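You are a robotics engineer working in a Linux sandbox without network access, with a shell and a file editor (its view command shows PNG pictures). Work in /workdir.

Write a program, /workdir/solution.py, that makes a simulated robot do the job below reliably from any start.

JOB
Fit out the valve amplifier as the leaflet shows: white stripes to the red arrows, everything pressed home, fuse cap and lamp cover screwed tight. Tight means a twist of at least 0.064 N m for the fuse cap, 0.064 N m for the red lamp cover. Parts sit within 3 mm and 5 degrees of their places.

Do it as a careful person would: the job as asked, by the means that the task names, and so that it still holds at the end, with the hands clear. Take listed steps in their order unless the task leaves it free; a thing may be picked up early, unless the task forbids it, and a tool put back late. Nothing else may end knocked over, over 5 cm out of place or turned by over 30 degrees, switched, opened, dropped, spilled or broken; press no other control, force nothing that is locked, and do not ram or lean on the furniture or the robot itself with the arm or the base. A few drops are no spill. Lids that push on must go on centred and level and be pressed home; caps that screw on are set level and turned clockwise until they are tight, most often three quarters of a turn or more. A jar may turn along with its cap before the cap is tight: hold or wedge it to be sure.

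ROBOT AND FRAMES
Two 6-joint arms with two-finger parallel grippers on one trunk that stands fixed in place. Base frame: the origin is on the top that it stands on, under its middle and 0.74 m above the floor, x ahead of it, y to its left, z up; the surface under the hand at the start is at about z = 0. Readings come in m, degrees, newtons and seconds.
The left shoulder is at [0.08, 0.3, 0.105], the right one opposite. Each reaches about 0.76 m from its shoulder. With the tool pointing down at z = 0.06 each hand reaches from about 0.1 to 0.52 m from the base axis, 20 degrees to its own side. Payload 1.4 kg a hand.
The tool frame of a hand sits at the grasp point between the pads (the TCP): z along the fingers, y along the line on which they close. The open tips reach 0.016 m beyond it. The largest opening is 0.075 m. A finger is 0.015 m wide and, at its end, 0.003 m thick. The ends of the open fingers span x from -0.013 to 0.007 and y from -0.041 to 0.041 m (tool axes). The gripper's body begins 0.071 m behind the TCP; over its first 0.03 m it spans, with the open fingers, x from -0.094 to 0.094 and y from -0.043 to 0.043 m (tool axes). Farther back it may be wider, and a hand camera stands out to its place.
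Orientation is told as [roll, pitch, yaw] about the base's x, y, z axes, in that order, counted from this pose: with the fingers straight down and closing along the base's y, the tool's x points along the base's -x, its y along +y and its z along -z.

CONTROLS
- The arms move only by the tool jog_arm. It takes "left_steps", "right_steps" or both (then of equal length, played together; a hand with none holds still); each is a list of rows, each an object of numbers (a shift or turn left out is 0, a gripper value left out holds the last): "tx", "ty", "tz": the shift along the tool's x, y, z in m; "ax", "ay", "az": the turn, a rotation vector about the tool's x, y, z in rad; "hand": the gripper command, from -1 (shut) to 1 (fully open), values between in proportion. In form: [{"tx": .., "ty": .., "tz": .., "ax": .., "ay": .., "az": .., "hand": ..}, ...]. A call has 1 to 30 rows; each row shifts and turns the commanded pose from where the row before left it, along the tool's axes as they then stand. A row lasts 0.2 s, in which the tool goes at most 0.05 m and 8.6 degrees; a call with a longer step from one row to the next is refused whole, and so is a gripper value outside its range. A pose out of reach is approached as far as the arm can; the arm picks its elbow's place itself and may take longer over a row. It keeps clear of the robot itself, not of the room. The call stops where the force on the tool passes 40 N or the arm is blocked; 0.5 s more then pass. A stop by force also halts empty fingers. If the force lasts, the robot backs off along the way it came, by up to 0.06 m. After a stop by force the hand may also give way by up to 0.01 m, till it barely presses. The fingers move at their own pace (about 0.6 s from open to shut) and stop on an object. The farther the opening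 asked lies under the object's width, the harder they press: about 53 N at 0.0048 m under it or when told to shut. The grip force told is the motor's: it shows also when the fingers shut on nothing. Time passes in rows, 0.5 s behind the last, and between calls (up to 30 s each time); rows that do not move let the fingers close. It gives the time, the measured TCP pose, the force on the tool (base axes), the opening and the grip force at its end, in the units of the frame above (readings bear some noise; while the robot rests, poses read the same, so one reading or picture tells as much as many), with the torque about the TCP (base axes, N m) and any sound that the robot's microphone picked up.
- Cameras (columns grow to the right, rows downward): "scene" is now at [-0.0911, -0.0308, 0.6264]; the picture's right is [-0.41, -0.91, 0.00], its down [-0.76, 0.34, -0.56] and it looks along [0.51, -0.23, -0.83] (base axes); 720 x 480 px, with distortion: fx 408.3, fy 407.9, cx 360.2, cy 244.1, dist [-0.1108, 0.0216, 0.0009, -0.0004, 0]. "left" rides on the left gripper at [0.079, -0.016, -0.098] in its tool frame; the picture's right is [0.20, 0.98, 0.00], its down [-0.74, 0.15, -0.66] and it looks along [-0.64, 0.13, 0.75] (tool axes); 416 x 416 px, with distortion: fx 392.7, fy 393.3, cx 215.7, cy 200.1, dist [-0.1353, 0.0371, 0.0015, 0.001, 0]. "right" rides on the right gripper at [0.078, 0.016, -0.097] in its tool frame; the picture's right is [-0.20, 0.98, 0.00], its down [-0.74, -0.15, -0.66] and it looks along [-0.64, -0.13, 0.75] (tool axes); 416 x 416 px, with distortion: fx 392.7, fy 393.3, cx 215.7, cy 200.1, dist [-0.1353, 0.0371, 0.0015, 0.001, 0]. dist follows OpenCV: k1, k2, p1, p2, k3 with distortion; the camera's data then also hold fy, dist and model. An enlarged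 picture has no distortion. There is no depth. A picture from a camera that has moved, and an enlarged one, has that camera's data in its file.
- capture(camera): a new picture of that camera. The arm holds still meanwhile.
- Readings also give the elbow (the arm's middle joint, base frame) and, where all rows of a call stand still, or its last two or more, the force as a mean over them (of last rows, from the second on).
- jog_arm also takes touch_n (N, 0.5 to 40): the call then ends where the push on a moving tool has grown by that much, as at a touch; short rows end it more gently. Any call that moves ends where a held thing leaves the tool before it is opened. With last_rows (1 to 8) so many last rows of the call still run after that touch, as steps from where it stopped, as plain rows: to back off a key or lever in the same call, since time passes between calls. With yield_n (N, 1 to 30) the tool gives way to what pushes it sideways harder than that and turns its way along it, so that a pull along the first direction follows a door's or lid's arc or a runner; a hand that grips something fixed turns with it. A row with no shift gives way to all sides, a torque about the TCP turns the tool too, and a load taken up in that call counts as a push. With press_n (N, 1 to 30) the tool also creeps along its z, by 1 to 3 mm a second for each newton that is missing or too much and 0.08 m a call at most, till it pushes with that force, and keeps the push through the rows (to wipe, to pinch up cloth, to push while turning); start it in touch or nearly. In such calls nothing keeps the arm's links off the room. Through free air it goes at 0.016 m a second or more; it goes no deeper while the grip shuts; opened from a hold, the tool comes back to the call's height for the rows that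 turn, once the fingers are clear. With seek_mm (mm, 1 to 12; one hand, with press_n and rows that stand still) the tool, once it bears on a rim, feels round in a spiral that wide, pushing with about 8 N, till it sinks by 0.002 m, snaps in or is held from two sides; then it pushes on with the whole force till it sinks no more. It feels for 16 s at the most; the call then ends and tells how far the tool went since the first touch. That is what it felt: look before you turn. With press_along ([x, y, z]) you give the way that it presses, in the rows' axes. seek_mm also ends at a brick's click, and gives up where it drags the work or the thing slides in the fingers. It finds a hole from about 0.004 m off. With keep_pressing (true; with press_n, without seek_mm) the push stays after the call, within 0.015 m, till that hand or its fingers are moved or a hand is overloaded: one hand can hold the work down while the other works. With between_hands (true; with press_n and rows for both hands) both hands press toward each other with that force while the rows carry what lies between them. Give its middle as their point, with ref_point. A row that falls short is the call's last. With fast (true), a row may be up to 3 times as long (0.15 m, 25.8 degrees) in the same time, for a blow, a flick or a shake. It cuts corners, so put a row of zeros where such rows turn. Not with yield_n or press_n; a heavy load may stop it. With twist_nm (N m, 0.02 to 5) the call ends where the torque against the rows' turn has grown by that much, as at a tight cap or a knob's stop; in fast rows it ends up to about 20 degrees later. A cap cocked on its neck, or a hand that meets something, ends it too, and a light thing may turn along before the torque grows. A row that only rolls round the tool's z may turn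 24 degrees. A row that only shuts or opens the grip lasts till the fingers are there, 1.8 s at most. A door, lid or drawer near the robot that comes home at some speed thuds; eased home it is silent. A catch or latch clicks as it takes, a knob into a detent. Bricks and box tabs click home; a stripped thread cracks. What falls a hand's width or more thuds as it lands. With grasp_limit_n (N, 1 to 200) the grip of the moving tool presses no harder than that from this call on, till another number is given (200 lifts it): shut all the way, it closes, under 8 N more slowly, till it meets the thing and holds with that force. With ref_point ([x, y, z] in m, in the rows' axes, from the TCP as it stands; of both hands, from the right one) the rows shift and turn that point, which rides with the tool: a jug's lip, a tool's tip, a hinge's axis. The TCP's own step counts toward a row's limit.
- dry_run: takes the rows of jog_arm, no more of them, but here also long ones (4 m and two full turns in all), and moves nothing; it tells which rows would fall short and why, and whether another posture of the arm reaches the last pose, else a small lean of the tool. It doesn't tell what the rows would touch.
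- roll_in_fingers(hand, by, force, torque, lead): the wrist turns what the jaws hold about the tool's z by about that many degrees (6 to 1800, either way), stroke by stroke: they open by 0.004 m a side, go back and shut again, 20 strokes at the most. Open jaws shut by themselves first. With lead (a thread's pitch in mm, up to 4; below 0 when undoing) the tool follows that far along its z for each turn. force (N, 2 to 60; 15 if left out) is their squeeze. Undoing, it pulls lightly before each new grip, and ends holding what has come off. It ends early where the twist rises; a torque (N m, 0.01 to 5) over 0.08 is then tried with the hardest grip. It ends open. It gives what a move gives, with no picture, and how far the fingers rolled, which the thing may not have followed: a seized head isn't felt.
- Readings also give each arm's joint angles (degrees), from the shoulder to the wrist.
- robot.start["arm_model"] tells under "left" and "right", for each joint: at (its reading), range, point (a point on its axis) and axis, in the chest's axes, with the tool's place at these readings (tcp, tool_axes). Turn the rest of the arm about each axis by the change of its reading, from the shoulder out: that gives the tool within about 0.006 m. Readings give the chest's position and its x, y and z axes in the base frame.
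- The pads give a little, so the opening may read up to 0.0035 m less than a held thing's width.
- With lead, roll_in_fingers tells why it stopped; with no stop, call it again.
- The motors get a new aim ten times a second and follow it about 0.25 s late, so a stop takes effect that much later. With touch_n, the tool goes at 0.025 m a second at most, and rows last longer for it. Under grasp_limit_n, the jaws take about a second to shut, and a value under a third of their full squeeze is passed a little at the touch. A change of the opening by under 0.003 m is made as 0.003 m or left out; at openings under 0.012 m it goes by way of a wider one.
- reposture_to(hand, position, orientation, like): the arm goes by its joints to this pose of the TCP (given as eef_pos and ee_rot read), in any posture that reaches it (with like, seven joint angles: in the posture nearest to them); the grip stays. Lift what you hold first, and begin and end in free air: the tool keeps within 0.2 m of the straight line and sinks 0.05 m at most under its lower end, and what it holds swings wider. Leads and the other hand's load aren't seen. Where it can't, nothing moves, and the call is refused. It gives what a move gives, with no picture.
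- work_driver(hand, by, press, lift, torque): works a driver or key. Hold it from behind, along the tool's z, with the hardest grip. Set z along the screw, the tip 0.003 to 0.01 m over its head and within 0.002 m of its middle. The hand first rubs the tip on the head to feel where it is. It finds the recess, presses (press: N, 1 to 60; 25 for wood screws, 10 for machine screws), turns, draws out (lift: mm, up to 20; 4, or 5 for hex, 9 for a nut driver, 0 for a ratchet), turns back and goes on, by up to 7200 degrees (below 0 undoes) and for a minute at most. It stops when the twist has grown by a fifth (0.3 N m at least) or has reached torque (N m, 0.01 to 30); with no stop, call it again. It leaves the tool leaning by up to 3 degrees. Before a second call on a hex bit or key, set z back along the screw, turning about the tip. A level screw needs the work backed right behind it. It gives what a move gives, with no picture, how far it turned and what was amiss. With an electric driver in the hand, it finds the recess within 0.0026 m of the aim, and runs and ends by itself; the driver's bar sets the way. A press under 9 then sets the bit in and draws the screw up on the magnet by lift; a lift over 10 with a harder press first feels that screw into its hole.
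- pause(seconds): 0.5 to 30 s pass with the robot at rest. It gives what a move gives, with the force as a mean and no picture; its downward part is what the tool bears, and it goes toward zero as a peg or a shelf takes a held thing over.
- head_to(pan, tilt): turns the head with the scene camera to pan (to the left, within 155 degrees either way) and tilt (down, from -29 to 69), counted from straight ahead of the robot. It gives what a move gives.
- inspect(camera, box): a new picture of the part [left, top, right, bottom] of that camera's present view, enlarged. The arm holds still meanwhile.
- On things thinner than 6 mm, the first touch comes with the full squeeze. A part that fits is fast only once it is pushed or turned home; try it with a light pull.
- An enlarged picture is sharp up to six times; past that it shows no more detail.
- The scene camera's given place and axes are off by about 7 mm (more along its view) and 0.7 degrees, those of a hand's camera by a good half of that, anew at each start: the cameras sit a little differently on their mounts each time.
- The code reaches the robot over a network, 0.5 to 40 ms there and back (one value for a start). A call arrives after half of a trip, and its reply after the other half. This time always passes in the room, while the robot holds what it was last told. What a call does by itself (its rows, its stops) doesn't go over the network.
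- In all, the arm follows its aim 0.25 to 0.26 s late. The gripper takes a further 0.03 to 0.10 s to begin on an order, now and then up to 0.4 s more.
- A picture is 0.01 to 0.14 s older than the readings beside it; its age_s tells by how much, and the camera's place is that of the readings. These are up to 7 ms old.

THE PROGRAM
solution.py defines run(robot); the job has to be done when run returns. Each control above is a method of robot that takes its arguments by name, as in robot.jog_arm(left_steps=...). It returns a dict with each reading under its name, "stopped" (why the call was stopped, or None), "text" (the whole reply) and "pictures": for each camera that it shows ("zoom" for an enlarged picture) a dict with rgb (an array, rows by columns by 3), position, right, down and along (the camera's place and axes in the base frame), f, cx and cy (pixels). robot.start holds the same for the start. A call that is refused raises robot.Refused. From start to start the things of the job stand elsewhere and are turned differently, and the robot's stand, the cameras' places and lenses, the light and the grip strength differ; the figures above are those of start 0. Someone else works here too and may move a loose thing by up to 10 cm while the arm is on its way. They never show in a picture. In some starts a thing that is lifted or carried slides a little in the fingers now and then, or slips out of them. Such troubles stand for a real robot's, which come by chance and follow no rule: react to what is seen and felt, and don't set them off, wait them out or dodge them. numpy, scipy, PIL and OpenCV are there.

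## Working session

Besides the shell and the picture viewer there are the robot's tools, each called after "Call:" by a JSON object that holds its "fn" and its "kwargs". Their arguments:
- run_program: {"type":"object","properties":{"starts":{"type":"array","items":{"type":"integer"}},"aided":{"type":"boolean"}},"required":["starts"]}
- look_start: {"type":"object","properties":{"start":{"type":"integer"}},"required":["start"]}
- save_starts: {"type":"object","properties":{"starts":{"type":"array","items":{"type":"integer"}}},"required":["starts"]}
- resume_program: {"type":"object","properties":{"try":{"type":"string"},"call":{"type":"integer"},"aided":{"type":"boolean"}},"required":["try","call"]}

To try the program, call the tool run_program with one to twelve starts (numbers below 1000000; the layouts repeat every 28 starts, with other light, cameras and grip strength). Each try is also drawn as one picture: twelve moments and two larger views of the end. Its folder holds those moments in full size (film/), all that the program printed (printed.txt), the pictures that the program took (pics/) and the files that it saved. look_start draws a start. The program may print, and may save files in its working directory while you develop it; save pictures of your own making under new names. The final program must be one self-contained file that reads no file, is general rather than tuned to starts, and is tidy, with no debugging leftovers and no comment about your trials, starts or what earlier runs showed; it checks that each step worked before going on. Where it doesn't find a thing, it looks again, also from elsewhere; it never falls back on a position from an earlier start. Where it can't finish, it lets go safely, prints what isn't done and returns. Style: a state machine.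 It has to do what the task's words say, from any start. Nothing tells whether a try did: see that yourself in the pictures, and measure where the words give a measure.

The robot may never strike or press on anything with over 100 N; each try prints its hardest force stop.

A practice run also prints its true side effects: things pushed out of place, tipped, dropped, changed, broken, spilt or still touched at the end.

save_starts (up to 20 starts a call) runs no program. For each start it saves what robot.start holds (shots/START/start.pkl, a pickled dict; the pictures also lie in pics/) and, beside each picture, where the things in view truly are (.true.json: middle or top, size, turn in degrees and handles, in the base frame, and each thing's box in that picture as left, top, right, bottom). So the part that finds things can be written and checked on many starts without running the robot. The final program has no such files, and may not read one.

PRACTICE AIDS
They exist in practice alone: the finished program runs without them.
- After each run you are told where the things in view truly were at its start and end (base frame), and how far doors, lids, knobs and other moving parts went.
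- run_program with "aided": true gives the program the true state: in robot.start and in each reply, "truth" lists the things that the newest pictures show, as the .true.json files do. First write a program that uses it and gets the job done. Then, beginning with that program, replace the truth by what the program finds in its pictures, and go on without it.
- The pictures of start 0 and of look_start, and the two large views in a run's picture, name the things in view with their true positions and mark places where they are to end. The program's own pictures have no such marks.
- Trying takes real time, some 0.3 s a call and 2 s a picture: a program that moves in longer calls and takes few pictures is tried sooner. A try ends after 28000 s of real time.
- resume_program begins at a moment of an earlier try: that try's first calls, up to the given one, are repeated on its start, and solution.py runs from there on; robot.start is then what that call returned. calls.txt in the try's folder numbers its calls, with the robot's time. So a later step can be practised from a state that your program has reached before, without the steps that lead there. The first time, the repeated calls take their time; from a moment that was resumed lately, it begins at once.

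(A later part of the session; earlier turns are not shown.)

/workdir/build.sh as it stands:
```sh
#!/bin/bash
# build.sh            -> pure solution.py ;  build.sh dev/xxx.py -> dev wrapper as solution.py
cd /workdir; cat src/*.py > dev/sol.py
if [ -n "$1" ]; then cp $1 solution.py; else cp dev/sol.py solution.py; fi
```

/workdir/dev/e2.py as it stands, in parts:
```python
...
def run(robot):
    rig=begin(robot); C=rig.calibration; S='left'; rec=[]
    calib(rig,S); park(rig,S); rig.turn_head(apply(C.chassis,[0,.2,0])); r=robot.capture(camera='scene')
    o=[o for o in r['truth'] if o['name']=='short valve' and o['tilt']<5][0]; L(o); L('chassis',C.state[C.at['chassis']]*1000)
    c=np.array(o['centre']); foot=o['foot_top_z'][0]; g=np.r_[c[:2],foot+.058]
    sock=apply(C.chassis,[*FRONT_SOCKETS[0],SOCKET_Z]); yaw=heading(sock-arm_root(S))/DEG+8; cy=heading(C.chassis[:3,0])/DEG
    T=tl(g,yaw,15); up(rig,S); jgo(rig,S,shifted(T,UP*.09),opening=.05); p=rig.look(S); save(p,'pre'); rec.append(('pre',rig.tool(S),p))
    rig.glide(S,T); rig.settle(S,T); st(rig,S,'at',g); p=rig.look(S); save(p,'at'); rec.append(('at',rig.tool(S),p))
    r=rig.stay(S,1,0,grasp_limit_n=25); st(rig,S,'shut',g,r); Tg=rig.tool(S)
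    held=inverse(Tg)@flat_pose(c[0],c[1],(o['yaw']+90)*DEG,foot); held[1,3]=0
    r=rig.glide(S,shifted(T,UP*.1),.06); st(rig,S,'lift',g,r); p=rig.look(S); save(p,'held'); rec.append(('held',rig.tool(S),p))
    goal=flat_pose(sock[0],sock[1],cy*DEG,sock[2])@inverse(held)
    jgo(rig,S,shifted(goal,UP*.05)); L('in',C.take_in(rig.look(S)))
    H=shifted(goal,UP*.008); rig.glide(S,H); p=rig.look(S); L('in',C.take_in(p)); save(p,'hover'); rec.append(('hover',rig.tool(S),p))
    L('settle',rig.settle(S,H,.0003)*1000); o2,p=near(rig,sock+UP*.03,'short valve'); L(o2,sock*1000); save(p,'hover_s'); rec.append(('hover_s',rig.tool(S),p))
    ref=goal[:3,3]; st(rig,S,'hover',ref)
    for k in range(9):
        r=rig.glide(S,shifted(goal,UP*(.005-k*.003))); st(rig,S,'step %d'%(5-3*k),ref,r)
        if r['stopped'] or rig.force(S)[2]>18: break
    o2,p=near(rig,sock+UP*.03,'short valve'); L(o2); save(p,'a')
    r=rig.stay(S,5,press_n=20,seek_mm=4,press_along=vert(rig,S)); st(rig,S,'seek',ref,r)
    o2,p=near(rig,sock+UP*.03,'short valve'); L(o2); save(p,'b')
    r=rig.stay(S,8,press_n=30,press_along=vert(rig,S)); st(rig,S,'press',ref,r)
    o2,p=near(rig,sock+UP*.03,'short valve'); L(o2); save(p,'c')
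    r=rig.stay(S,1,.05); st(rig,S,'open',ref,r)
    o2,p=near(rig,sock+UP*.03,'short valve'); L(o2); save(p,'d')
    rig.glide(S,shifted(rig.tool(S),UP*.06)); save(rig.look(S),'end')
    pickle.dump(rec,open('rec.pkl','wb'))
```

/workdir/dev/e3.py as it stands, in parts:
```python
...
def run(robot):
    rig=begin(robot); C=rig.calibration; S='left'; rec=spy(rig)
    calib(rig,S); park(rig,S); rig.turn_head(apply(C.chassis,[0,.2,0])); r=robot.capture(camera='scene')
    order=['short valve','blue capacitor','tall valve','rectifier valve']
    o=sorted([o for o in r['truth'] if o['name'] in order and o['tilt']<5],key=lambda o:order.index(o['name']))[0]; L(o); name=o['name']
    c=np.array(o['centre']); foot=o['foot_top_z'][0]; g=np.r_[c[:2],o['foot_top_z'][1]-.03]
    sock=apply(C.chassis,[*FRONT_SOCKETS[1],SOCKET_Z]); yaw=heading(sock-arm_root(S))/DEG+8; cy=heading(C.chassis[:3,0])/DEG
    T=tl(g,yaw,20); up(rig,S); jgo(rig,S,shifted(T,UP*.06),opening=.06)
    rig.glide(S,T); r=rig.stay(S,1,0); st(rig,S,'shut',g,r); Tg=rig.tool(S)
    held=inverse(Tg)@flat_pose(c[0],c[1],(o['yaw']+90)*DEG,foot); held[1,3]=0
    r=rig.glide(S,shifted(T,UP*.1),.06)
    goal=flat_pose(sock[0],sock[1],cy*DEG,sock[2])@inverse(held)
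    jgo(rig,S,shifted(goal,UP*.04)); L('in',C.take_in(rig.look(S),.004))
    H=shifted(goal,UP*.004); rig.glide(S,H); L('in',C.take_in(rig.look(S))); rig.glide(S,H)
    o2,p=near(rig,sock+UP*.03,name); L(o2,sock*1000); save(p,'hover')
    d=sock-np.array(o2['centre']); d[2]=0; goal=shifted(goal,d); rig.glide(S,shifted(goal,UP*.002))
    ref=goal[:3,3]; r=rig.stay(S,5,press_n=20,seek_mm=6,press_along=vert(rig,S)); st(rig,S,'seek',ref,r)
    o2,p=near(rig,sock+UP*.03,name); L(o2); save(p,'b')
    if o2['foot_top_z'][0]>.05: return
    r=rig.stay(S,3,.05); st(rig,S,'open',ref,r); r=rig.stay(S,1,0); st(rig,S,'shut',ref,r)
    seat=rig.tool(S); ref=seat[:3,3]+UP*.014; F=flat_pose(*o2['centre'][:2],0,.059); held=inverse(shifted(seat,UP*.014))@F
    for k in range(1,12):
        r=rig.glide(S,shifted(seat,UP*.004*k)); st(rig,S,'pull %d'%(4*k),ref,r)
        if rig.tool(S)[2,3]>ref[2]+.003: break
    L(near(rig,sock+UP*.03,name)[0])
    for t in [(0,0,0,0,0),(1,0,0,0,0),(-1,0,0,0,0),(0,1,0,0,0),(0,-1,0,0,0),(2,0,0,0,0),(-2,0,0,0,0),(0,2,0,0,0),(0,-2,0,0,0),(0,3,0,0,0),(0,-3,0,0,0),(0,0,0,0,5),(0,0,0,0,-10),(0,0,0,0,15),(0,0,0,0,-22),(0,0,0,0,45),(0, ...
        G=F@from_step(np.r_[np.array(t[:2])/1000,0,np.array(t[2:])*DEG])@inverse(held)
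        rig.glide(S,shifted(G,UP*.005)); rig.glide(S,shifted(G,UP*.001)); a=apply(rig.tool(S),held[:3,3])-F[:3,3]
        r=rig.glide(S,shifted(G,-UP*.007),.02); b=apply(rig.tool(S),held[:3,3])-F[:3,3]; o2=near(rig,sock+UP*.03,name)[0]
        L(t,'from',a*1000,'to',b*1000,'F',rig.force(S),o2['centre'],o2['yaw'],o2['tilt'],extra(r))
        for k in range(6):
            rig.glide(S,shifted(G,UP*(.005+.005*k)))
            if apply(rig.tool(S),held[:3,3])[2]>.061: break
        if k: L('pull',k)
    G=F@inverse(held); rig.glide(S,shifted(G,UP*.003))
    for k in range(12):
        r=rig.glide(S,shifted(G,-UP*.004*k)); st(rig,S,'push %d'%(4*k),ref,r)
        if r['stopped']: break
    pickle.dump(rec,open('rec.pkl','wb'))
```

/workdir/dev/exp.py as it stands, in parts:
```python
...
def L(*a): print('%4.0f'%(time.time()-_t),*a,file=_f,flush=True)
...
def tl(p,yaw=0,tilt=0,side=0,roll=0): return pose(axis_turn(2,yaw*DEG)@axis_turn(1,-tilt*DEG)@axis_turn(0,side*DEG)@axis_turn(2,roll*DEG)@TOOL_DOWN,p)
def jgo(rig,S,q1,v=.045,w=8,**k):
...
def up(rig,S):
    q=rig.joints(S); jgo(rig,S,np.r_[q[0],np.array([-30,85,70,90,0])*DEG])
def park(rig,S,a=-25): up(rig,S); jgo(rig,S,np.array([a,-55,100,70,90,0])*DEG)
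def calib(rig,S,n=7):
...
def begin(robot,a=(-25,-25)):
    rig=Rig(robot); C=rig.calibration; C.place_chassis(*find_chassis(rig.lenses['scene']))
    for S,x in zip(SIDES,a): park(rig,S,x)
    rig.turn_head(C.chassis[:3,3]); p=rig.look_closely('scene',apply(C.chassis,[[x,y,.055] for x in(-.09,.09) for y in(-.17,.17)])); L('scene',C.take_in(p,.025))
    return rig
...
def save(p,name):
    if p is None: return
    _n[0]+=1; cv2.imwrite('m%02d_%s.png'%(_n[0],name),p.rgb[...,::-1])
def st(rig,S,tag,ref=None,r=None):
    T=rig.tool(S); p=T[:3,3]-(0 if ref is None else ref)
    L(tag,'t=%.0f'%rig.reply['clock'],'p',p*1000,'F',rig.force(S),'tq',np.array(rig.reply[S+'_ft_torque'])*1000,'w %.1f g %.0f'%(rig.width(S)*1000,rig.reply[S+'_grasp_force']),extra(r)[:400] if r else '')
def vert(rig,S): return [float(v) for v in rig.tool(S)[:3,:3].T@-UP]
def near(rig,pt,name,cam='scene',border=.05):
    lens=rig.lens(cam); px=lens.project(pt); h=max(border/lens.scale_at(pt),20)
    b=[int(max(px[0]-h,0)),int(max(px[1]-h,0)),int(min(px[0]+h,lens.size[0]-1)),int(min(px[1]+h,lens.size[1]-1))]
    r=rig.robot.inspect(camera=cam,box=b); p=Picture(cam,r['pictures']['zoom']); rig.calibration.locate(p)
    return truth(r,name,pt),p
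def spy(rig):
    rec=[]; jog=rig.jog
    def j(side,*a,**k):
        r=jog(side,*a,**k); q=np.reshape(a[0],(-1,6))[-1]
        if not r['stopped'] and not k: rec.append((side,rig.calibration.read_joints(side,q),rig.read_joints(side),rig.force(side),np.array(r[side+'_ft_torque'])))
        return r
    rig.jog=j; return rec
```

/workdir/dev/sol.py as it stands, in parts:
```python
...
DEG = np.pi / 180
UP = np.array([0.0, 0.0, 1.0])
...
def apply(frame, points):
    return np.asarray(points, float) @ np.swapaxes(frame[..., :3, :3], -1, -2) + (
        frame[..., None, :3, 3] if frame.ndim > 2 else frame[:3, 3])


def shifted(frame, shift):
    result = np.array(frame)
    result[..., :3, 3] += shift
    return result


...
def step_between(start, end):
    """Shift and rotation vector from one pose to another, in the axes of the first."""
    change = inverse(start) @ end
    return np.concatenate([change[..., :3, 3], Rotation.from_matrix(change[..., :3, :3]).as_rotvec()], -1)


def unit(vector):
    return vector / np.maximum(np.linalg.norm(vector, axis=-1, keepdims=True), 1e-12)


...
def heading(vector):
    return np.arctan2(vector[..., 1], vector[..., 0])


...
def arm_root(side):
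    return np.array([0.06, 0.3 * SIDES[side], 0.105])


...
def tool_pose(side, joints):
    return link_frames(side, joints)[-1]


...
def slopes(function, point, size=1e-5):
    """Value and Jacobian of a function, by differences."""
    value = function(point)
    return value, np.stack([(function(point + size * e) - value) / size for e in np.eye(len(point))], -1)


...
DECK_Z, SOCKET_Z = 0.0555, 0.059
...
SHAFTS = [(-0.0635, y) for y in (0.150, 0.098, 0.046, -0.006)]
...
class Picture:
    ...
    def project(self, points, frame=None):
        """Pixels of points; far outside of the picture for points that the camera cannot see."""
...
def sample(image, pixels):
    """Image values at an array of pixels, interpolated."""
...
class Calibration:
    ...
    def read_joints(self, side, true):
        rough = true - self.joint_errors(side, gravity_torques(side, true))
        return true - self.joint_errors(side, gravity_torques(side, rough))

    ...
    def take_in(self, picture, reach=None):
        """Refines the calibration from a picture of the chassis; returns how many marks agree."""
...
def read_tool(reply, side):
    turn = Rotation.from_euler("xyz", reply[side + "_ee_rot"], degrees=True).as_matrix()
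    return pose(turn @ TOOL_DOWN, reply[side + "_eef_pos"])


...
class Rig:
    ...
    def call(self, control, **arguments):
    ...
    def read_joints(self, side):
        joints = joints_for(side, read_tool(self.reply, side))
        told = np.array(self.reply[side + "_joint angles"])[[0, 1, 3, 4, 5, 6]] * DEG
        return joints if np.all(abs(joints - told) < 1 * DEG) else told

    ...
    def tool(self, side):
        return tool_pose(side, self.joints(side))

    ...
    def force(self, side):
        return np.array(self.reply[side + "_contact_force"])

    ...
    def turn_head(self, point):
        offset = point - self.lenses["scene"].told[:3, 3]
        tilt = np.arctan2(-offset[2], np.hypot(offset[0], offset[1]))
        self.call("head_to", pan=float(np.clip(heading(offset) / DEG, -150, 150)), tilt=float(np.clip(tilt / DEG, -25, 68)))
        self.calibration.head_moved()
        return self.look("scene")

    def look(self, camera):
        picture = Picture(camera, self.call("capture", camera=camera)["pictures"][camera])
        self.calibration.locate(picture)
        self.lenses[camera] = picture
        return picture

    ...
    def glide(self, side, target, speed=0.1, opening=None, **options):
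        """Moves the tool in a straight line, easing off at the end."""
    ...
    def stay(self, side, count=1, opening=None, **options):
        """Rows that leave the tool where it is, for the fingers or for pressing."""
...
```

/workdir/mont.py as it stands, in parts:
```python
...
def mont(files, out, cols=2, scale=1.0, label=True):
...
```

```bash
cd /workdir
cat >> dev/exp.py <<'E'
def sync(rig,S):
    r=rig.call('reposture_to',hand=S,position=rig.reply[S+'_eef_pos'],orientation=rig.reply[S+'_ee_rot'])
    rig.commanded[S]=read_tool(r,S); return r
E
python3 - <<'E'
s=open('/workdir/dev/e3.py').read()
s=s.replace("FRONT_SOCKETS[1]","FRONT_SOCKETS[0]")
s=s.replace("""    ref=goal[:3,3]; r=rig.stay(S,5,press_n=20,seek_mm=6,press_along=vert(rig,S)); st(rig,S,'seek',ref,r)
""","""    ref=goal[:3,3]; r=rig.glide(S,shifted(goal,-UP*.005),.02); st(rig,S,'try',ref,r)
    if rig.tool(S)[2,3]>ref[2]-.003:
        r=rig.stay(S,5,press_n=12,seek_mm=6,press_along=vert(rig,S)); st(rig,S,'seek',ref,r)
    else:
        r=rig.glide(S,shifted(goal,-UP*.02),.03); st(rig,S,'in',ref,r)
    r=sync(rig,S); st(rig,S,'sync',ref,r)
""")
s=s.replace("        if k: L('pull',k)\n","        if k: L('pull',k)\n        if k==5: break\n")
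s=s.replace("yaw=heading(sock-arm_root(S))/DEG+8","yaw=heading(sock-arm_root(S))/DEG+3").replace("T=tl(g,yaw,20)","T=tl(g,yaw,25)")
open('/workdir/dev/e3.py','w').write(s)
E
./build.sh dev/e3.py
```

```text
(no output)
```

Call:
{"fn": "run_program", "kwargs": {"starts": [24,2], "aided": true}}

```text
start 24: the program ran to its end; ended at 162 s after 180 calls; force stops 0; side effects: amp small is still touched; picture: runs/010_start24/film.png
truly, at the start (base frame, m): white fuse middle [0.249, -0.321, 0.024], turned -92.0 degrees; pilot bulb middle [0.346, -0.48, 0.013], turned -33.0 degrees; tall valve middle [0.126, 0.186, 0.015], turned 1.0 degrees; tall valve middle [0.14, -0.002, 0.015], turned -122.0 degrees; rectifier valve middle [0.394, 0.227, 0.063], turned -88.0 degrees; blue capacitor middle [0.561, 0.179, 0.017], turned -154.0 degrees; blue capacitor middle [0.332, 0.308, 0.017], turned 108.0 degrees; short valve middle [0.183, 0.262, 0.014], turned 158.0 degrees; short valve middle [0.27, 0.223, 0.046], turned -88.0 degrees; short valve middle [0.191, -0.132, 0.014], turned 125.0 degrees; valve shield middle [0.103, -0.156, 0.018], turned 6.0 degrees; valve shield middle [0.451, -0.38, 0.026], turned -140.0 degrees; valve shield middle [0.454, -0.512, 0.018], turned -14.0 degrees; red lamp cover middle [0.393, -0.531, 0.009], turned 129.0 degrees; cream knob middle [0.284, -0.362, 0.017], turned 168.0 degrees; cream knob middle [0.392, -0.331, 0.017], turned -7.0 degrees
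truly, at the end (base frame, m): white fuse middle [0.249, -0.321, 0.024], turned -92.0 degrees; pilot bulb middle [0.346, -0.48, 0.013], turned -33.0 degrees; tall valve middle [0.126, 0.186, 0.015], turned 1.0 degrees; tall valve middle [0.14, -0.002, 0.015], turned -122.0 degrees; rectifier valve middle [0.394, 0.227, 0.063], turned -88.0 degrees; blue capacitor middle [0.332, 0.308, 0.017], turned 108.0 degrees; short valve middle [0.183, 0.262, 0.014], turned 158.0 degrees; short valve middle [0.338, 0.058, 0.084], turned -95.0 degrees; short valve middle [0.191, -0.132, 0.014], turned 125.0 degrees; valve shield middle [0.103, -0.156, 0.018], turned 6.0 degrees; valve shield middle [0.451, -0.38, 0.026], turned -140.0 degrees; valve shield middle [0.454, -0.512, 0.018], turned -14.0 degrees; fuse cap middle [0.565, -0.473, 0.009], turned 47.0 degrees; red lamp cover middle [0.393, -0.531, 0.009], turned 129.0 degrees; cream knob middle [0.284, -0.362, 0.017], turned 168.0 degrees; cream knob middle [0.392, -0.331, 0.017], turned -7.0 degrees

start 2: the program ran to its end; ended at 138 s after 164 calls; force stops 0; side effects: amp tall is still touched; picture: runs/010_start2/film.png
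truly, at the start (base frame, m): white fuse middle [0.268, -0.188, 0.024], turned -90.0 degrees; pilot bulb middle [0.397, -0.225, 0.021], turned 85.0 degrees; tall valve middle [0.161, 0.404, 0.015], turned 171.0 degrees; tall valve middle [0.391, 0.329, 0.058], turned -90.0 degrees; rectifier valve middle [0.204, 0.466, 0.017], turned 93.0 degrees; blue capacitor middle [0.514, 0.323, 0.017], turned -17.0 degrees; blue capacitor middle [0.47, 0.249, 0.017], turned 152.0 degrees; short valve middle [0.206, 0.201, 0.014], turned -166.0 degrees; short valve middle [0.136, 0.022, 0.014], turned 166.0 degrees; short valve middle [0.573, 0.398, 0.014], turned 95.0 degrees; valve shield middle [0.549, -0.231, 0.018], turned -41.0 degrees; valve shield middle [0.472, -0.112, 0.018], turned -27.0 degrees; valve shield middle [0.049, -0.149, 0.018], turned 138.0 degrees; fuse cap middle [0.145, -0.227, 0.009], turned 176.0 degrees; red lamp cover middle [0.281, -0.217, 0.016], turned 15.0 degrees; cream knob middle [0.439, -0.354, 0.009], turned -171.0 degrees
truly, at the end (base frame, m): white fuse middle [0.268, -0.188, 0.024], turned -90.0 degrees; pilot bulb middle [0.397, -0.225, 0.021], turned 85.0 degrees; tall valve middle [0.161, 0.404, 0.015], turned 171.0 degrees; tall valve middle [0.339, 0.208, 0.095], turned -90.0 degrees; rectifier valve middle [0.204, 0.466, 0.017], turned 93.0 degrees; blue capacitor middle [0.514, 0.323, 0.017], turned -17.0 degrees; blue capacitor middle [0.47, 0.249, 0.017], turned 152.0 degrees; short valve middle [0.206, 0.201, 0.014], turned -166.0 degrees; short valve middle [0.136, 0.022, 0.014], turned 166.0 degrees; short valve middle [0.573, 0.398, 0.014], turned 95.0 degrees; valve shield middle [0.549, -0.231, 0.018], turned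 -41.0 degrees; valve shield middle [0.472, -0.112, 0.018], turned -27.0 degrees; valve shield middle [0.049, -0.149, 0.018], turned 138.0 degrees; fuse cap middle [0.145, -0.227, 0.009], turned 176.0 degrees; red lamp cover middle [0.281, -0.217, 0.016], turned 15.0 degrees; cream knob middle [0.439, -0.354, 0.009], turned -171.0 degrees
```

```bash
cd /workdir; cat runs/010_*/log.txt | grep -v ' cal ' | cut -c1-260
```

```text
   9 scene 100
  34 {'name': 'tall valve', 'centre': [0.391, 0.329, 0.058], 'size': [0.032, 0.032, 0.1], 'yaw': -90.0, 'tilt': 0, 'foot_top_z': [0.008, 0.108]}
  39 shut t=36 p [-2.7 -0.6  0.9] F [0.  1.1 0.6] tq [  0.  50. -20.] w 30.0 g 57 
  46 in 16
  48 in 26
  51 {'name': 'tall valve', 'centre': [0.337, 0.208, 0.111], 'size': [0.032, 0.032, 0.1], 'yaw': -90.0, 'tilt': 1, 'foot_top_z': [0.061, 0.162]} [338.6 209.1  59. ]
  54 try t=43 p [-0.8 -2.2 -3.9] F [ 0.8 -0.5  0.6] tq [ 30.  40. -10.] w 30.0 g 58 
  56 in t=44 p [ -0.4  -2.5 -14.4] F [ 1.7 -0.6  4.6] tq [10. 70. 60.] w 30.0 g 58 
  58 sync t=45 p [ -0.4  -2.4 -14.1] F [ 1.1 -0.2  1.1] tq [  0.  40. -20.] w 30.0 g 58 
  59 {'name': 'tall valve', 'centre': [0.339, 0.207, 0.095], 'size': [0.032, 0.032, 0.1], 'yaw': -90.0, 'tilt': 1, 'foot_top_z': [0.044, 0.146]}
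  60 open t=46 p [ -0.4  -2.4 -14.2] F [ 0.1 -0.2 -0.1] tq [10. 10. 20.] w 50.0 g 0 
  62 shut t=47 p [ -0.4  -2.5 -14.2] F [ 0.8 -0.8 -0.7] tq [-20. -20.  30.] w 29.7 g 58 
  63 pull 4 t=48 p [ -0.2   0.3 -11.7] F [-1.  -0.9 -1.5] tq [ 30. -80.  20.] w 29.7 g 58 
  65 pull 8 t=48 p [-0.1  0.5 -8.7] F [-0.4 -1.1 -1.7] tq [ -10. -100.   40.] w 29.7 g 58 
  67 pull 12 t=49 p [-0.2  0.6 -5.4] F [-2.  -0.4 -2.4] tq [  0. -20.   0.] w 29.7 g 58 
  67 pull 16 t=50 p [-0.4  0.7 -1.6] F [-1.7  1.  -3.5] tq [-40. -80.   0.] w 29.7 g 59 
  69 pull 20 t=51 p [0.7 0.3 3.8] F [-0.5  0.  -1.7] tq [ 30. -70. -10.] w 29.7 g 58 
  69 {'name': 'tall valve', 'centre': [0.339, 0.208, 0.113], 'size': [0.032, 0.032, 0.1], 'yaw': -89.0, 'tilt': 0, 'foot_top_z': [0.062, 0.163]}
  75 (0, 0, 0, 0, 0) from [1.  0.4 2. ] to [-0.2  0.4 -7.2] F [1.  0.1 1.3] [0.339, 0.208, 0.101] -89.0 0 
  82 (1, 0, 0, 0, 0) from [1.4 0.4 3.1] to [ 0.3  0.8 -5.9] F [ 0.4 -1.1  0.3] [0.339, 0.208, 0.103] -90.0 0 
  88 (-1, 0, 0, 0, 0) from [-2.4  1.5  0.9] to [-0.1  0.9 -4.6] F [ 1.1 -0.7  0.2] [0.339, 0.208, 0.105] -90.0 0 
  94 (0, 1, 0, 0, 0) from [-1.2  1.2  1.1] to [-0.1  0.9 -6.8] F [-1.1 -0.1  0.3] [0.339, 0.208, 0.102] -89.0 0 
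  97 pull 1
 101 (0, -1, 0, 0, 0) from [-0.6 -0.8  1. ] to [-0.1  0.6 -7.2] F [ 0.8 -0.1 -0.4] [0.339, 0.207, 0.101] -89.0 0 
 108 (2, 0, 0, 0, 0) from [ 2.  -0.5  2.6] to [ 0.3  0.4 -7.5] F [ 1.2 -1.5  1.7] [0.339, 0.208, 0.101] -89.0 1 
 110 pull 1
 116 (-2, 0, 0, 0, 0) from [-2.6  1.4  0.3] to [-0.4  0.4 -7.7] F [1.9 0.6 1. ] [0.338, 0.208, 0.101] -89.0 0 
 119 pull 1
 123 (0, 2, 0, 0, 0) from [-1.1  1.8  0.8] to [ 0.2  0.9 -5.4] F [ 1.  -1.6  0.8] [0.339, 0.208, 0.104] -90.0 0 
 125 pull 1
 131 (0, -2, 0, 0, 0) from [-0.3 -1.8  0.9] to [ 5.6 -4.4 -0.1] F [-0.2  0.   4.7] [0.343, 0.203, 0.109] -90.0 1 
 138 (0, 3, 0, 0, 0) from [0.2 2.6 2.2] to [ 0.2  1.4 -7.5] F [ 3.7 -2.5  3. ] [0.339, 0.208, 0.102] -90.0 0 
 144 (0, -3, 0, 0, 0) from [ 0.3 -2.6  2.2] to [ 4.5 -4.2 -0.1] F [ 2.1 -0.2  5.3] [0.343, 0.203, 0.109] -89.0 1 
 150 (0, 0, 0, 0, 5) from [-1.   0.3  1.3] to [-0.2  0.9 -6.2] F [-1.2 -0.3 -0.9] [0.339, 0.208, 0.103] -85.0 0 
 157 (0, 0, 0, 0, -10) from [-0.4  2.2 -0.3] to [-0.4  0.6 -7.1] F [-6.5 -0.3 -4. ] [0.339, 0.208, 0.102] -99.0 0 
 165 (0, 0, 0, 0, 15) from [-1.1  1.   0.9] to [ 0.8  0.4 -1.7] F [1.4 1.2 6.6] [0.339, 0.207, 0.108] -75.0 1 
 173 (0, 0, 0, 0, -22) from [-0.3  0.4  1.3] to [ 0.5  1.  -1.4] F [ 1.2 -1.   5.9] [0.34, 0.208, 0.108] -111.0 0 
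 182 (0, 0, 0, 0, 45) from [-0.3  0.9  2.9] to [ 1.1  1.6 -1.3] F [ 1.2 -0.8  6.5] [0.339, 0.207, 0.108] -45.0 0 
 185 pull 1
 192 (0, 0, 4, 0, 0) from [-0.4  0.6  1.6] to [ 0.2  1.3 -6.7] F [ 0.6 -0.4  0.3] [0.339, 0.205, 0.103] -90.0 4 
 199 (0, 0, 0, 4, 0) from [-1.   0.5  2.2] to [-0.2  0.6 -5.8] F [ 0.3 -0.3  1.4] [0.342, 0.208, 0.103] -89.0 4 
 206 (0, 0, -8, 0, 0) from [-1.8  0.6  0.1] to [ 0.1  1.3 -6.5] F [ 0.1 -0.6 -0.8] [0.339, 0.214, 0.102] -89.0 8 
 211 (0, 0, 0, -8, 0) from [-0.8  1.5 -0.2] to [ 0.7  1.2 -7.3] F [ 1.1 -0.2  1. ] [0.333, 0.208, 0.101] -90.0 8 
 219 push 0 t=129 p [0.4 1.4 2.1] F [-1.  -0.4 -0.2] tq [20. 10. 40.] w 29.7 g 58 
 222 push 4 t=130 p [ 0.   1.5 -3. ] F [ 0.7 -1.1  1.9] tq [ 70. 110.  20.] w 29.7 g 58 
 226 push 8 t=131 p [ 0.2  1.5 -6.6] F [ 2.  -1.3  1. ] tq [ 50.  80. -30.] w 29.7 g 58 
 229 push 12 t=132 p [  0.2   1.5 -11.5] F [ 0.5 -0.6  0.4] tq [50.  0. 30.] w 29.7 g 58 
 231 push 16 t=132 p [  0.5   1.4 -14.5] F [1.1 0.7 4.8] tq [ 70. 140. -50.] w 29.7 g 58 
 234 push 20 t=133 p [  0.1   1.3 -14.5] F [0.6 0.1 6. ] tq [ 60. 180.   0.] w 29.7 g 58 
 238 push 24 t=134 p [  0.2   1.2 -15. ] F [ 2.7 -1.8  9.7] tq [130. 300.  60.] w 29.7 g 58 
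 241 push 28 t=134 p [  0.    1.5 -15.1] F [ 0.5 -2.  11.4] tq [150. 350.  60.] w 29.7 g 58 
 244 push 32 t=135 p [ -0.2   1.6 -15.2] F [-0.1 -0.2 12.6] tq [210. 440.  10.] w 29.7 g 58 
 249 push 36 t=136 p [ -0.9   2.1 -15.3] F [-0.8  1.1 14.2] tq [220. 500.  20.] w 29.7 g 58 
 251 push 40 t=137 p [ -1.2   1.9 -15.3] F [-2.3  0.8 19.3] tq [220. 640.   0.] w 29.7 g 58 
 254 push 44 t=138 p [ -0.2   1.6 -15.9] F [-7.1  1.7 16.8] tq [300. 610. 130.] w 29.7 g 58 
   9 scene 100
  34 {'name': 'short valve', 'centre': [0.27, 0.223, 0.046], 'size': [0.029, 0.029, 0.076], 'yaw': -88.0, 'tilt': 0, 'foot_top_z': [0.008, 0.084]}
  40 shut t=36 p [-0.6  0.9  1.8] F [-0.5 -0.3  1.1] tq [  0.  60. -20.] w 25.8 g 53 
  48 in 37
  51 in 36
  53 {'name': 'short valve', 'centre': [0.336, 0.062, 0.103], 'size': [0.029, 0.029, 0.076], 'yaw': -90.0, 'tilt': 0, 'foot_top_z': [0.065, 0.141]} [337.2  59.2  59. ]
  55 try t=43 p [ 1.   0.3 -2.3] F [0.5 0.3 1.6] tq [ 30. -10.  10.] w 25.8 g 53 
  92 seek t=61 p [ -0.    1.3 -14.8] F [-0.4 -0.2  9.2] tq [220. 230.  70.] w 26.2 g 53 the left tool went since the first touch: [-0.0016, 0.0005, 0.0001]
  93 sync t=61 p [  0.3   1.3 -13.5] F [-1.7  3.1  0.2] tq [ 40.  30. -10.] w 26.2 g 53 
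  94 {'name': 'short valve', 'centre': [0.338, 0.058, 0.084], 'size': [0.029, 0.029, 0.076], 'yaw': -90.0, 'tilt': 2, 'foot_top_z': [0.045, 0.123]}
  97 open t=63 p [  0.6   0.7 -13.3] F [-0.1 -0.5  1.3] tq [ 10. -20. -20.] w 50.2 g 0 
  98 shut t=64 p [  0.2   1.1 -14. ] F [ 0.6 -1.4  1.2] tq [ 80.  30. -20.] w 26.2 g 53 
  98 pull 4 t=64 p [ -0.3   0.3 -13.4] F [-0.1 -0.9 -2.4] tq [ -40. -120.   70.] w 26.2 g 52 
 100 pull 8 t=65 p [ -0.2   0.2 -10.3] F [-0.5  0.6 -0.9] tq [-40. -60.  10.] w 26.2 g 53 
 101 pull 12 t=66 p [-0.1  0.1 -6.4] F [-1.3 -0.1 -1.4] tq [-40. -60.  40.] w 26.2 g 53 
 102 pull 16 t=66 p [-0.4  0.2 -3.1] F [-1.2  0.5 -2.1] tq [-40. -60.  20.] w 26.2 g 53 
 103 pull 20 t=67 p [-0.7  0.7  0.4] F [-1.2  0.7 -1.6] tq [-40. -30.  10.] w 26.2 g 53 
 104 pull 24 t=68 p [-0.5  0.5  4.6] F [-0.1 -0.4 -1. ] tq [-20. -30.   0.] w 26.2 g 52 
 105 {'name': 'short valve', 'centre': [0.338, 0.058, 0.103], 'size': [0.029, 0.029, 0.076], 'yaw': -95.0, 'tilt': 1, 'foot_top_z': [0.064, 0.141]}
 110 (0, 0, 0, 0, 0) from [-1.2  1.1 -1. ] to [-0.4  0.  -8. ] F [ 0.6 -0.8  0.9] [0.339, 0.058, 0.09] -95.0 1 
 112 pull 1
 117 (1, 0, 0, 0, 0) from [-0.4  0.   1.3] to [-0.1 -0.2 -6.6] F [-0.5 -2.2  2.8] [0.339, 0.058, 0.091] -95.0 1 
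 119 pull 1
 124 (-1, 0, 0, 0, 0) from [-0.9  0.7 -1.8] to [-0.4  0.1 -7.9] F [1.3 0.2 1.6] [0.339, 0.058, 0.09] -95.0 1 
 126 pull 1
 131 (0, 1, 0, 0, 0) from [-1.5  0.9 -1.4] to [-0.4 -0.1 -6.6] F [ 2.  -1.1  0.1] [0.339, 0.058, 0.092] -95.0 1 
 133 pull 1
 138 (0, -1, 0, 0, 0) from [-0.6 -0.   1.5] to [-0.5 -0.2 -6.7] F [ 0.8 -0.1  0.9] [0.339, 0.058, 0.091] -95.0 1 
 140 pull 1
 146 (2, 0, 0, 0, 0) from [-0.4 -0.5  0.8] to [-0.2 -0.5 -6.5] F [-0.8  0.3  0.9] [0.339, 0.057, 0.091] -95.0 1 
 148 pull 1
 152 (-2, 0, 0, 0, 0) from [-2.5 -0.3 -1.3] to [-1.  -0.6 -8.2] F [ 1.4 -0.1  1.4] [0.338, 0.058, 0.09] -95.0 1 
 154 pull 1
 158 (0, 2, 0, 0, 0) from [-1.   3.  -0.7] to [-0.1  0.3 -6. ] F [ 0.4 -0.7  0.5] [0.339, 0.058, 0.092] -95.0 0 
 161 pull 1
 166 (0, -2, 0, 0, 0) from [-1.7 -1.1  0.6] to [-0.4 -1.  -6.6] F [-0.5 -0.3  0.6] [0.339, 0.057, 0.091] -95.0 1 
 168 pull 1
 175 (0, 3, 0, 0, 0) from [ 0.2  1.2 -1.7] to [-0.1  0.1 -7.6] F [ 1.3 -2.3 -0.3] [0.339, 0.058, 0.09] -95.0 0 
 177 pull 1
 182 (0, -3, 0, 0, 0) from [-0.9 -3.2  2.2] to [ 3.6 -8.  -0.7] F [0.2 0.5 2.6] [0.342, 0.051, 0.097] -96.0 1 
 185 pull 1
 190 (0, 0, 0, 0, 5) from [-0.7  0.4 -0.3] to [-0.6 -0.2 -7.4] F [0.6 0.5 1. ] [0.338, 0.058, 0.09] -90.0 1 
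 192 pull 1
 198 (0, 0, 0, 0, -10) from [-1.2  1.2 -1.2] to [-0.3 -0.8 -4.2] F [ 0.3 -0.2  3.6] [0.339, 0.057, 0.094] -105.0 1 
 199 pull 1
 205 (0, 0, 0, 0, 15) from [-0.1 -0.   1. ] to [-0.4  0.  -5.7] F [0.4 0.7 1.3] [0.339, 0.058, 0.092] -80.0 1 
 207 pull 1
 214 (0, 0, 0, 0, -22) from [-1.   0.2  0.4] to [-0.2 -1.1 -3.2] F [-0.4  0.1  3.3] [0.339, 0.057, 0.095] -117.0 1 
 218 pull 1
 240 (0, 0, 0, 0, 45) from [-0.8  0.7 -1.2] to [ 0.3  0.  -2.3] F [ 1.2 -1.5  5.1] [0.339, 0.057, 0.096] -50.0 1 
 243 pull 1
 257 (0, 0, 4, 0, 0) from [-0.8  0.6 -1.3] to [-0.4  0.  -8.1] F [-0.6 -0.1  0. ] [0.339, 0.055, 0.09] -95.0 5 
 260 pull 1
 266 (0, 0, 0, 4, 0) from [-1.4  0.5  0.6] to [-0.3 -0.3 -6.5] F [ 1.4 -2.   1.3] [0.341, 0.058, 0.092] -95.0 4 
 271 pull 1
 280 (0, 0, -8, 0, 0) from [-0.7  0.7 -1.7] to [-0.3 -0.5 -6.7] F [-0.5 -0.4 -0.4] [0.339, 0.062, 0.091] -95.0 7 
 281 pull 1
 284 (0, 0, 0, -8, 0) from [-0.4  0.7 -1.6] to [-0. -0. -6.] F [0.7 0.3 0.1] [0.334, 0.058, 0.091] -95.0 8 
 288 pull 1
 292 push 0 t=153 p [-1.1  0.4 -0.1] F [-0.2  0.4  1.1] tq [100.  80.  60.] w 26.2 g 53 
 293 push 4 t=154 p [-0.4 -0.1 -2.9] F [ 0.1 -0.3  1.3] tq [50. 60. 20.] w 26.2 g 53 
 295 push 8 t=155 p [-0.4  0.  -6.9] F [-3.2  2.9 -2.5] tq [-20.  40.  20.] w 26.2 g 53 
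 297 push 12 t=156 p [ -0.6   0.2 -10.8] F [-0.2  0.6  2.6] tq [ 80.  50. -50.] w 26.2 g 53 
 299 push 16 t=156 p [ -0.1  -0.2 -13.7] F [-0.3  1.   2.6] tq [-40.  70. -60.] w 26.2 g 54 
 300 push 20 t=157 p [ -0.1  -0.3 -13.9] F [ 1.  -0.7  4.7] tq [ 50. 200. -60.] w 26.2 g 53 
 302 push 24 t=158 p [ -0.2  -0.2 -14.4] F [ 0.8 -0.3  9.1] tq [ 90. 200.   0.] w 26.2 g 53 
 304 push 28 t=158 p [ -0.1  -0.2 -14.6] F [ 1.2 -1.  10.5] tq [130. 230. -30.] w 26.2 g 53 
 306 push 32 t=159 p [ -0.6   0.1 -14.9] F [-0.4  1.3 11.1] tq [230. 290.  30.] w 26.2 g 53 
 308 push 36 t=160 p [ -0.6   0.3 -15.5] F [-2.8  2.9 11.8] tq [200. 290.  20.] w 26.2 g 53 
 310 push 40 t=161 p [ -0.7   0.4 -15.8] F [-2.7  3.  15.3] tq [270. 330. -30.] w 26.2 g 53 
 313 push 44 t=162 p [ -0.9   0.6 -16.1] F [-2.3  3.7 17.1] tq [300. 470. -10.] w 26.2 g 53 
```

```bash
cd /workdir
cat > /tmp/v.py <<'E'
import sys,pickle; sys.path[:0]=['/workdir','/workdir/dev']
from sol import *
np.set_printoptions(precision=2,suppress=True,linewidth=200)
for run in ('010_start2','010_start24'):
    rec=pickle.load(open(f'runs/{run}/rec.pkl','rb')); D=[];Tq=[]
    for S,qc,q,F,M in rec[-110:]:
        T=tool_pose(S,q); J=slopes(lambda x: step_between(T,tool_pose(S,x)),q)[1]; R=T[:3,:3]
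        J=np.r_[R@J[:3],R@J[3:]]; D.append(qc-q); Tq.append(-J.T@np.r_[F,M])
    D=np.array(D);Tq=np.array(Tq)
    for j in range(6):
        A=np.c_[D[:,j],np.ones(len(D))]; c=np.linalg.lstsq(A,Tq[:,j],rcond=None)[0]; print(j,c,(A@c-Tq[:,j]).std().round(3),Tq[:,j].std().round(3))
    print(np.c_[D/DEG,Tq][-10:])
E
python3 /tmp/v.py
```

```text
0 [ 2.31 -0.02] 0.195 0.196
1 [73.66  0.13] 0.699 0.98
2 [90.45 -0.06] 0.817 1.428
3 [-12.91  -0.06] 0.552 0.58
4 [-1.27  0.01] 0.108 0.108
5 [ 3.22 -0.01] 0.066 0.067
[[ 0.23  0.12  0.2  -0.27 -0.04  0.27 -0.21  0.14  0.78  0.52  0.09  0.01]
 [ 0.23  0.12  0.   -0.06 -0.03  0.28 -0.09  0.08  0.27  0.17  0.01 -0.03]
 [ 0.23  0.16  0.17 -0.17 -0.04  0.27  0.25  1.15  1.57  0.35 -0.16  0.1 ]
 [ 0.23  0.42  0.82 -0.95  0.04  0.26  0.08  1.45  1.84  0.33 -0.04  0.01]
 [ 0.24  0.53  1.52 -1.66  0.08  0.34 -0.19  2.3   3.53  1.04  0.1  -0.09]
 [ 0.33  0.87  2.08 -2.35  0.17  0.34 -0.45  2.74  3.51  0.63  0.25 -0.13]
 [ 0.34  1.28  2.54 -2.94  0.17  0.36 -0.06  2.97  3.53  0.35 -0.   -0.  ]
 [ 0.34  2.3   2.39 -3.    0.09  0.29  0.25  3.35  3.76  0.2  -0.17  0.03]
 [ 0.24  2.76  2.85 -3.63 -0.01  0.29  0.01  4.62  4.96  0.14  0.01 -0.  ]
 [ 0.23  2.93  3.4  -4.05 -0.01  0.31 -0.05  4.01  2.98 -1.15 -0.02 -0.1 ]]
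0 [22.52  0.03] 0.235 0.243
1 [85.3  0.3] 0.627 1.138
2 [103.67  -0.07] 0.794 1.304
3 [-17.05  -0.17] 0.547 0.582
4 [-2.58 -0.01] 0.099 0.099
5 [8.5 0. ] 0.057 0.061
[[-0.02  0.31 -0.16  0.1   0.06 -0.02  0.04 -0.9  -1.99 -1.22  0.02 -0.04]
 [-0.02  0.35 -0.19  0.08  0.05 -0.04  0.07  0.82  0.63 -0.   -0.06  0.07]
 [-0.01  0.35  0.03 -0.04  0.06 -0.02  0.15  0.89  0.6  -0.01 -0.    0.04]
 [-0.02  0.49  0.76 -0.91  0.04 -0.05 -0.01  1.49  1.71  0.49  0.08  0.02]
 [-0.02  0.85  1.12 -1.42  0.06 -0.02  0.11  3.02  3.04  0.74 -0.02 -0.01]
 [-0.02  1.03  1.81 -2.29  0.05 -0.05 -0.01  3.47  3.66  0.99  0.03  0.01]
 [-0.02  1.89  1.51 -2.16  0.07 -0.01  0.29  3.54  3.04  0.33 -0.15  0.01]
 [-0.02  2.35  1.7  -2.51  0.02 -0.04  0.14  3.78  2.53 -0.22 -0.06 -0.01]
 [-0.01  2.76  2.05 -3.07  0.01 -0.06  0.14  4.94  3.65  0.03 -0.09  0.06]
 [-0.02  3.45  2.02 -3.23  0.03 -0.03  0.46  5.44  4.11  0.06 -0.18  0.04]]
```

```bash
cd /workdir; rm -f /tmp/a.png; cat > /tmp/v.py <<'E'
import sys,pickle; sys.path[:0]=['/workdir','/workdir/dev']
from sol import *; from mont import mont
ims=[]; done={}
rec=pickle.load(open('/workdir/runs/007_start8/rec.pkl','rb'))
L=[]
for o,p in rec:
    if o['name'] not in ('tall valve','rectifier valve','blue capacitor','short valve','valve shield') or o['tilt']<45: continue
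    c=np.array(o['centre']); h=(o['yaw']-90)*DEG; t=o['tilt']*DEG; a=np.array([np.cos(h)*np.sin(t),np.sin(h)*np.sin(t),np.cos(t)])
    v=unit(c-p.frame[:3,3]); L.append((abs(v@a),o,p,c,a,v))
L.sort(key=lambda e:e[0])
for d,o,p,c,a,v in L:
    if done.get(o['name'],0)>=(2 if o['name'] in('tall valve',) else 1): continue
    done[o['name']]=done.get(o['name'],0)+1
    n=unit(np.cross(a,v)); s=.00015
    u,w=np.meshgrid(np.arange(-.064,.064,s),np.arange(-.027,.027,s))
    im=sample(p.rgb,p.project(c+u[...,None]*a+w[...,None]*n))[...,::-1].copy(); im=(255*(im/255.)**.75).astype(np.uint8)
    for x in np.arange(-60,61,5):
        k=int((x/1000+.064)/s); cv2.line(im,(k,0),(k,14 if x%10==0 else 7),(0,255,255)); cv2.line(im,(k,346),(k,360),(0,255,255))
        if x%10==0: cv2.putText(im,'%d'%x,(k-8,26),0,.4,(0,255,255))
        for y in np.arange(-20,21,5): cv2.circle(im,(k,int((y/1000+.027)/s)),1,(0,255,0) if y else (0,0,255),-1)
    cv2.putText(im,'%s %.2f'%(o['name'],v@a),(5,340),0,.5,(255,255,255)); ims.append(im)
mont(ims,'/tmp/a.png',2)
E
python3 /tmp/v.py
```

```text
(no output)
```

View /tmp/a.png

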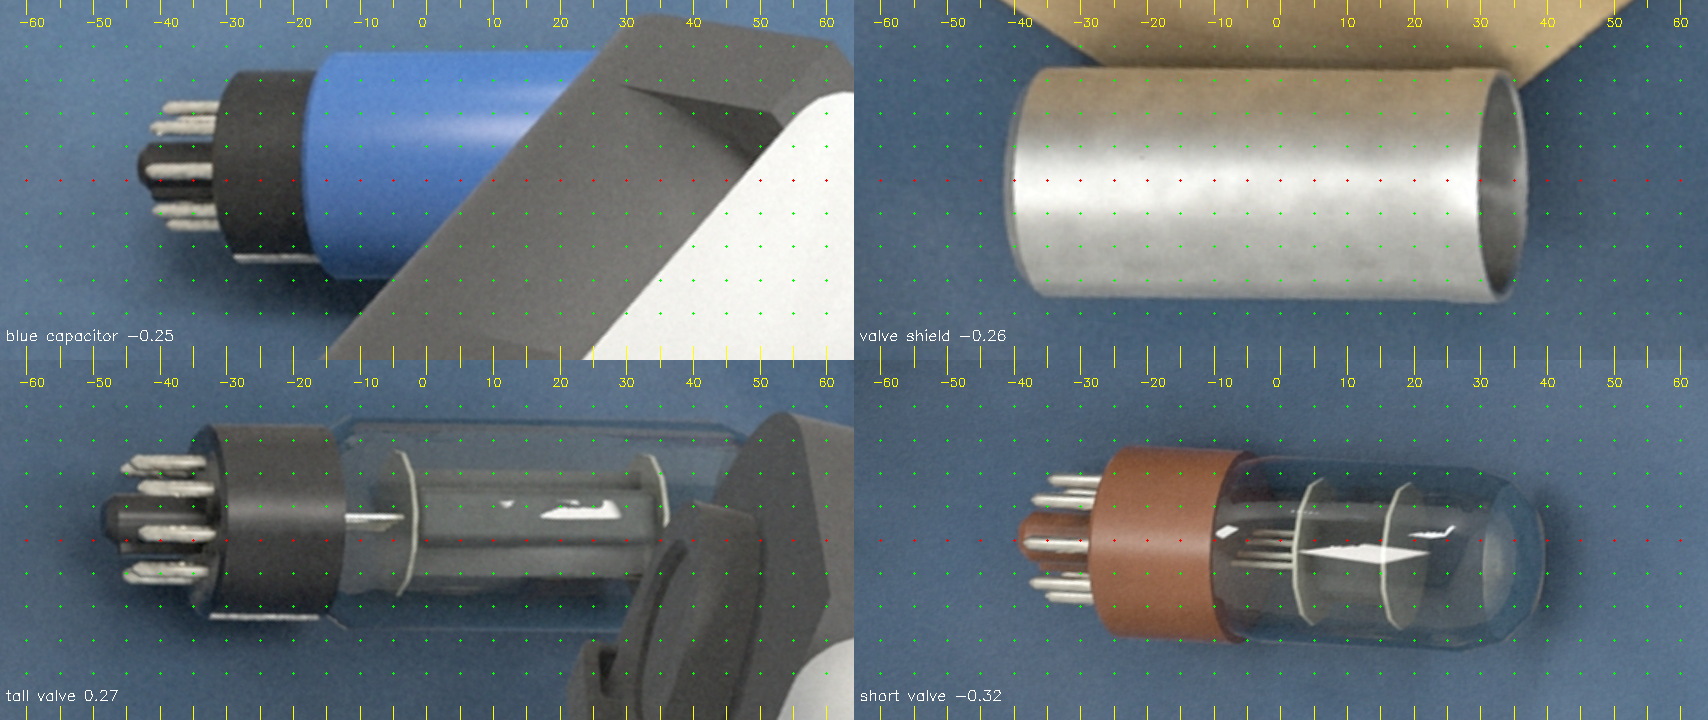

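```bash
cd /workdir
cat > dev/e4.py <<'E'
import sys; sys.path.insert(0,'/workdir/dev')
from exp import *
def run(robot):
    rig=begin(robot); C=rig.calibration; S='right'; rec=spy(rig)
    calib(rig,S,5)
    c=apply(C.chassis,[-.033,-.04,DECK_Z]); az=heading(c-arm_root(S))/DEG
    for tilt,side,roll in ((30,0,0),(5,25,0),(20,0,70)):
        T=tl([0,0,0],az,tilt,side,roll); T[:3,3]=c-T[:3,2]*.016
        jgo(rig,S,shifted(T,UP*.05),opening=0); rig.glide(S,shifted(T,UP*.006)); n=len(rec)
        for d in (0,4,8,12,16,20,24,28):
            rig.glide(S,shifted(T,-UP*d/1000)); r=rig.stay(S,4); rec[-1]=rec[-1][:2]+(rig.read_joints(S),rig.force(S),np.array(r[S+'_ft_torque'])); st(rig,S,'d %d'%d,T[:3,3]); L((rec[-1][1]-rec[-1][2])/DEG)
        pickle.dump(rec[n:],open('k%d.pkl'%tilt,'wb'))
        rig.glide(S,shifted(T,UP*.05))
    park(rig,S); rig.turn_head(apply(C.chassis,[-.03,-.22,0])); r=robot.capture(camera='scene'); tru=r['truth']
    r=robot.inspect(camera='scene',box=[300,100,719,479]); tru+=r['truth']
    for name,xy,z,gz in (('cream knob',SHAFTS[3],.0685,.006),('white fuse',(-.0635,-.086),.0795,-.002),('fuse cap',(-.0635,-.086),.0795,.002),('pilot bulb',(-.0635,-.148),.0675,.002)):
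        os=[o for o in tru if o['name']==name and o['tilt']<5 and .14<np.hypot(*(np.array(o['centre'][:2])-arm_root(S)[:2]))<.42]
        if not os: continue
        o=os[0]; L('=====',o); c=np.array(o['centre']); foot,top=o['foot_top_z']; goal=apply(C.chassis,[*xy,z])
        g=np.r_[c[:2],top+gz]; T=tl(g,heading(c-arm_root(S))/DEG)
        up(rig,S); jgo(rig,S,shifted(T,UP*.05),opening=o['size'][0]+.016); save(rig.look(S),'pre'); rig.glide(S,T); save(rig.look(S),'at')
        r=rig.stay(S,1,0,grasp_limit_n=30); st(rig,S,'shut',g,r); h=rig.tool(S)[2,3]-foot
        rig.glide(S,shifted(T,UP*.1),.08); G=tl(goal+UP*h,heading(goal-arm_root(S))/DEG)
        jgo(rig,S,shifted(G,UP*.04)); C.take_in(rig.look(S),.004); rig.glide(S,shifted(G,UP*.012)); p=rig.look(S); L('in',C.take_in(p)); save(p,'hover')
        o2,p=near(rig,goal+UP*.02,name,S,.03); L(o2,goal*1000); save(p,'hz'); 
        if not o2: continue
        d=goal-np.array(o2['centre']); d[2]=0; d+=rig.tool(S)[:3,3]-G[:3,3]; d[2]=0; G=shifted(G,d); ref=G[:3,3]
        for d in (3,-2,-6,-10,-14,-18,-22,-26,-30,-34,-38,-42,-46,-50):
            r=rig.glide(S,shifted(G,UP*d/1000)); st(rig,S,'d %d'%d,ref,r)
            lag=rig.tool(S)[2,3]-ref[2]-d/1000
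            if d==-6: L(near(rig,goal,name,S,.03)[0])
            if r['stopped'] or 'heard' in r['text'] or lag>(.006 if name=='fuse cap' else .024): break
        o2,p=near(rig,goal,name,S,.03); L(o2); save(p,'in')
        if name=='fuse cap':
            r=rig.call('roll_in_fingers',hand=S,by=720,force=15,torque=.08,lead=1); st(rig,S,'roll',ref,r); L(near(rig,goal,name,S,.03)[0])
        sync(rig,S); rig.stay(S,1,o['size'][0]+.012); rig.glide(S,shifted(rig.tool(S),UP*.04)); o2,p=near(rig,goal,name,S,.03); L('end',o2); save(p,'end')
E
./build.sh dev/e4.py
```

```text
(no output)
```

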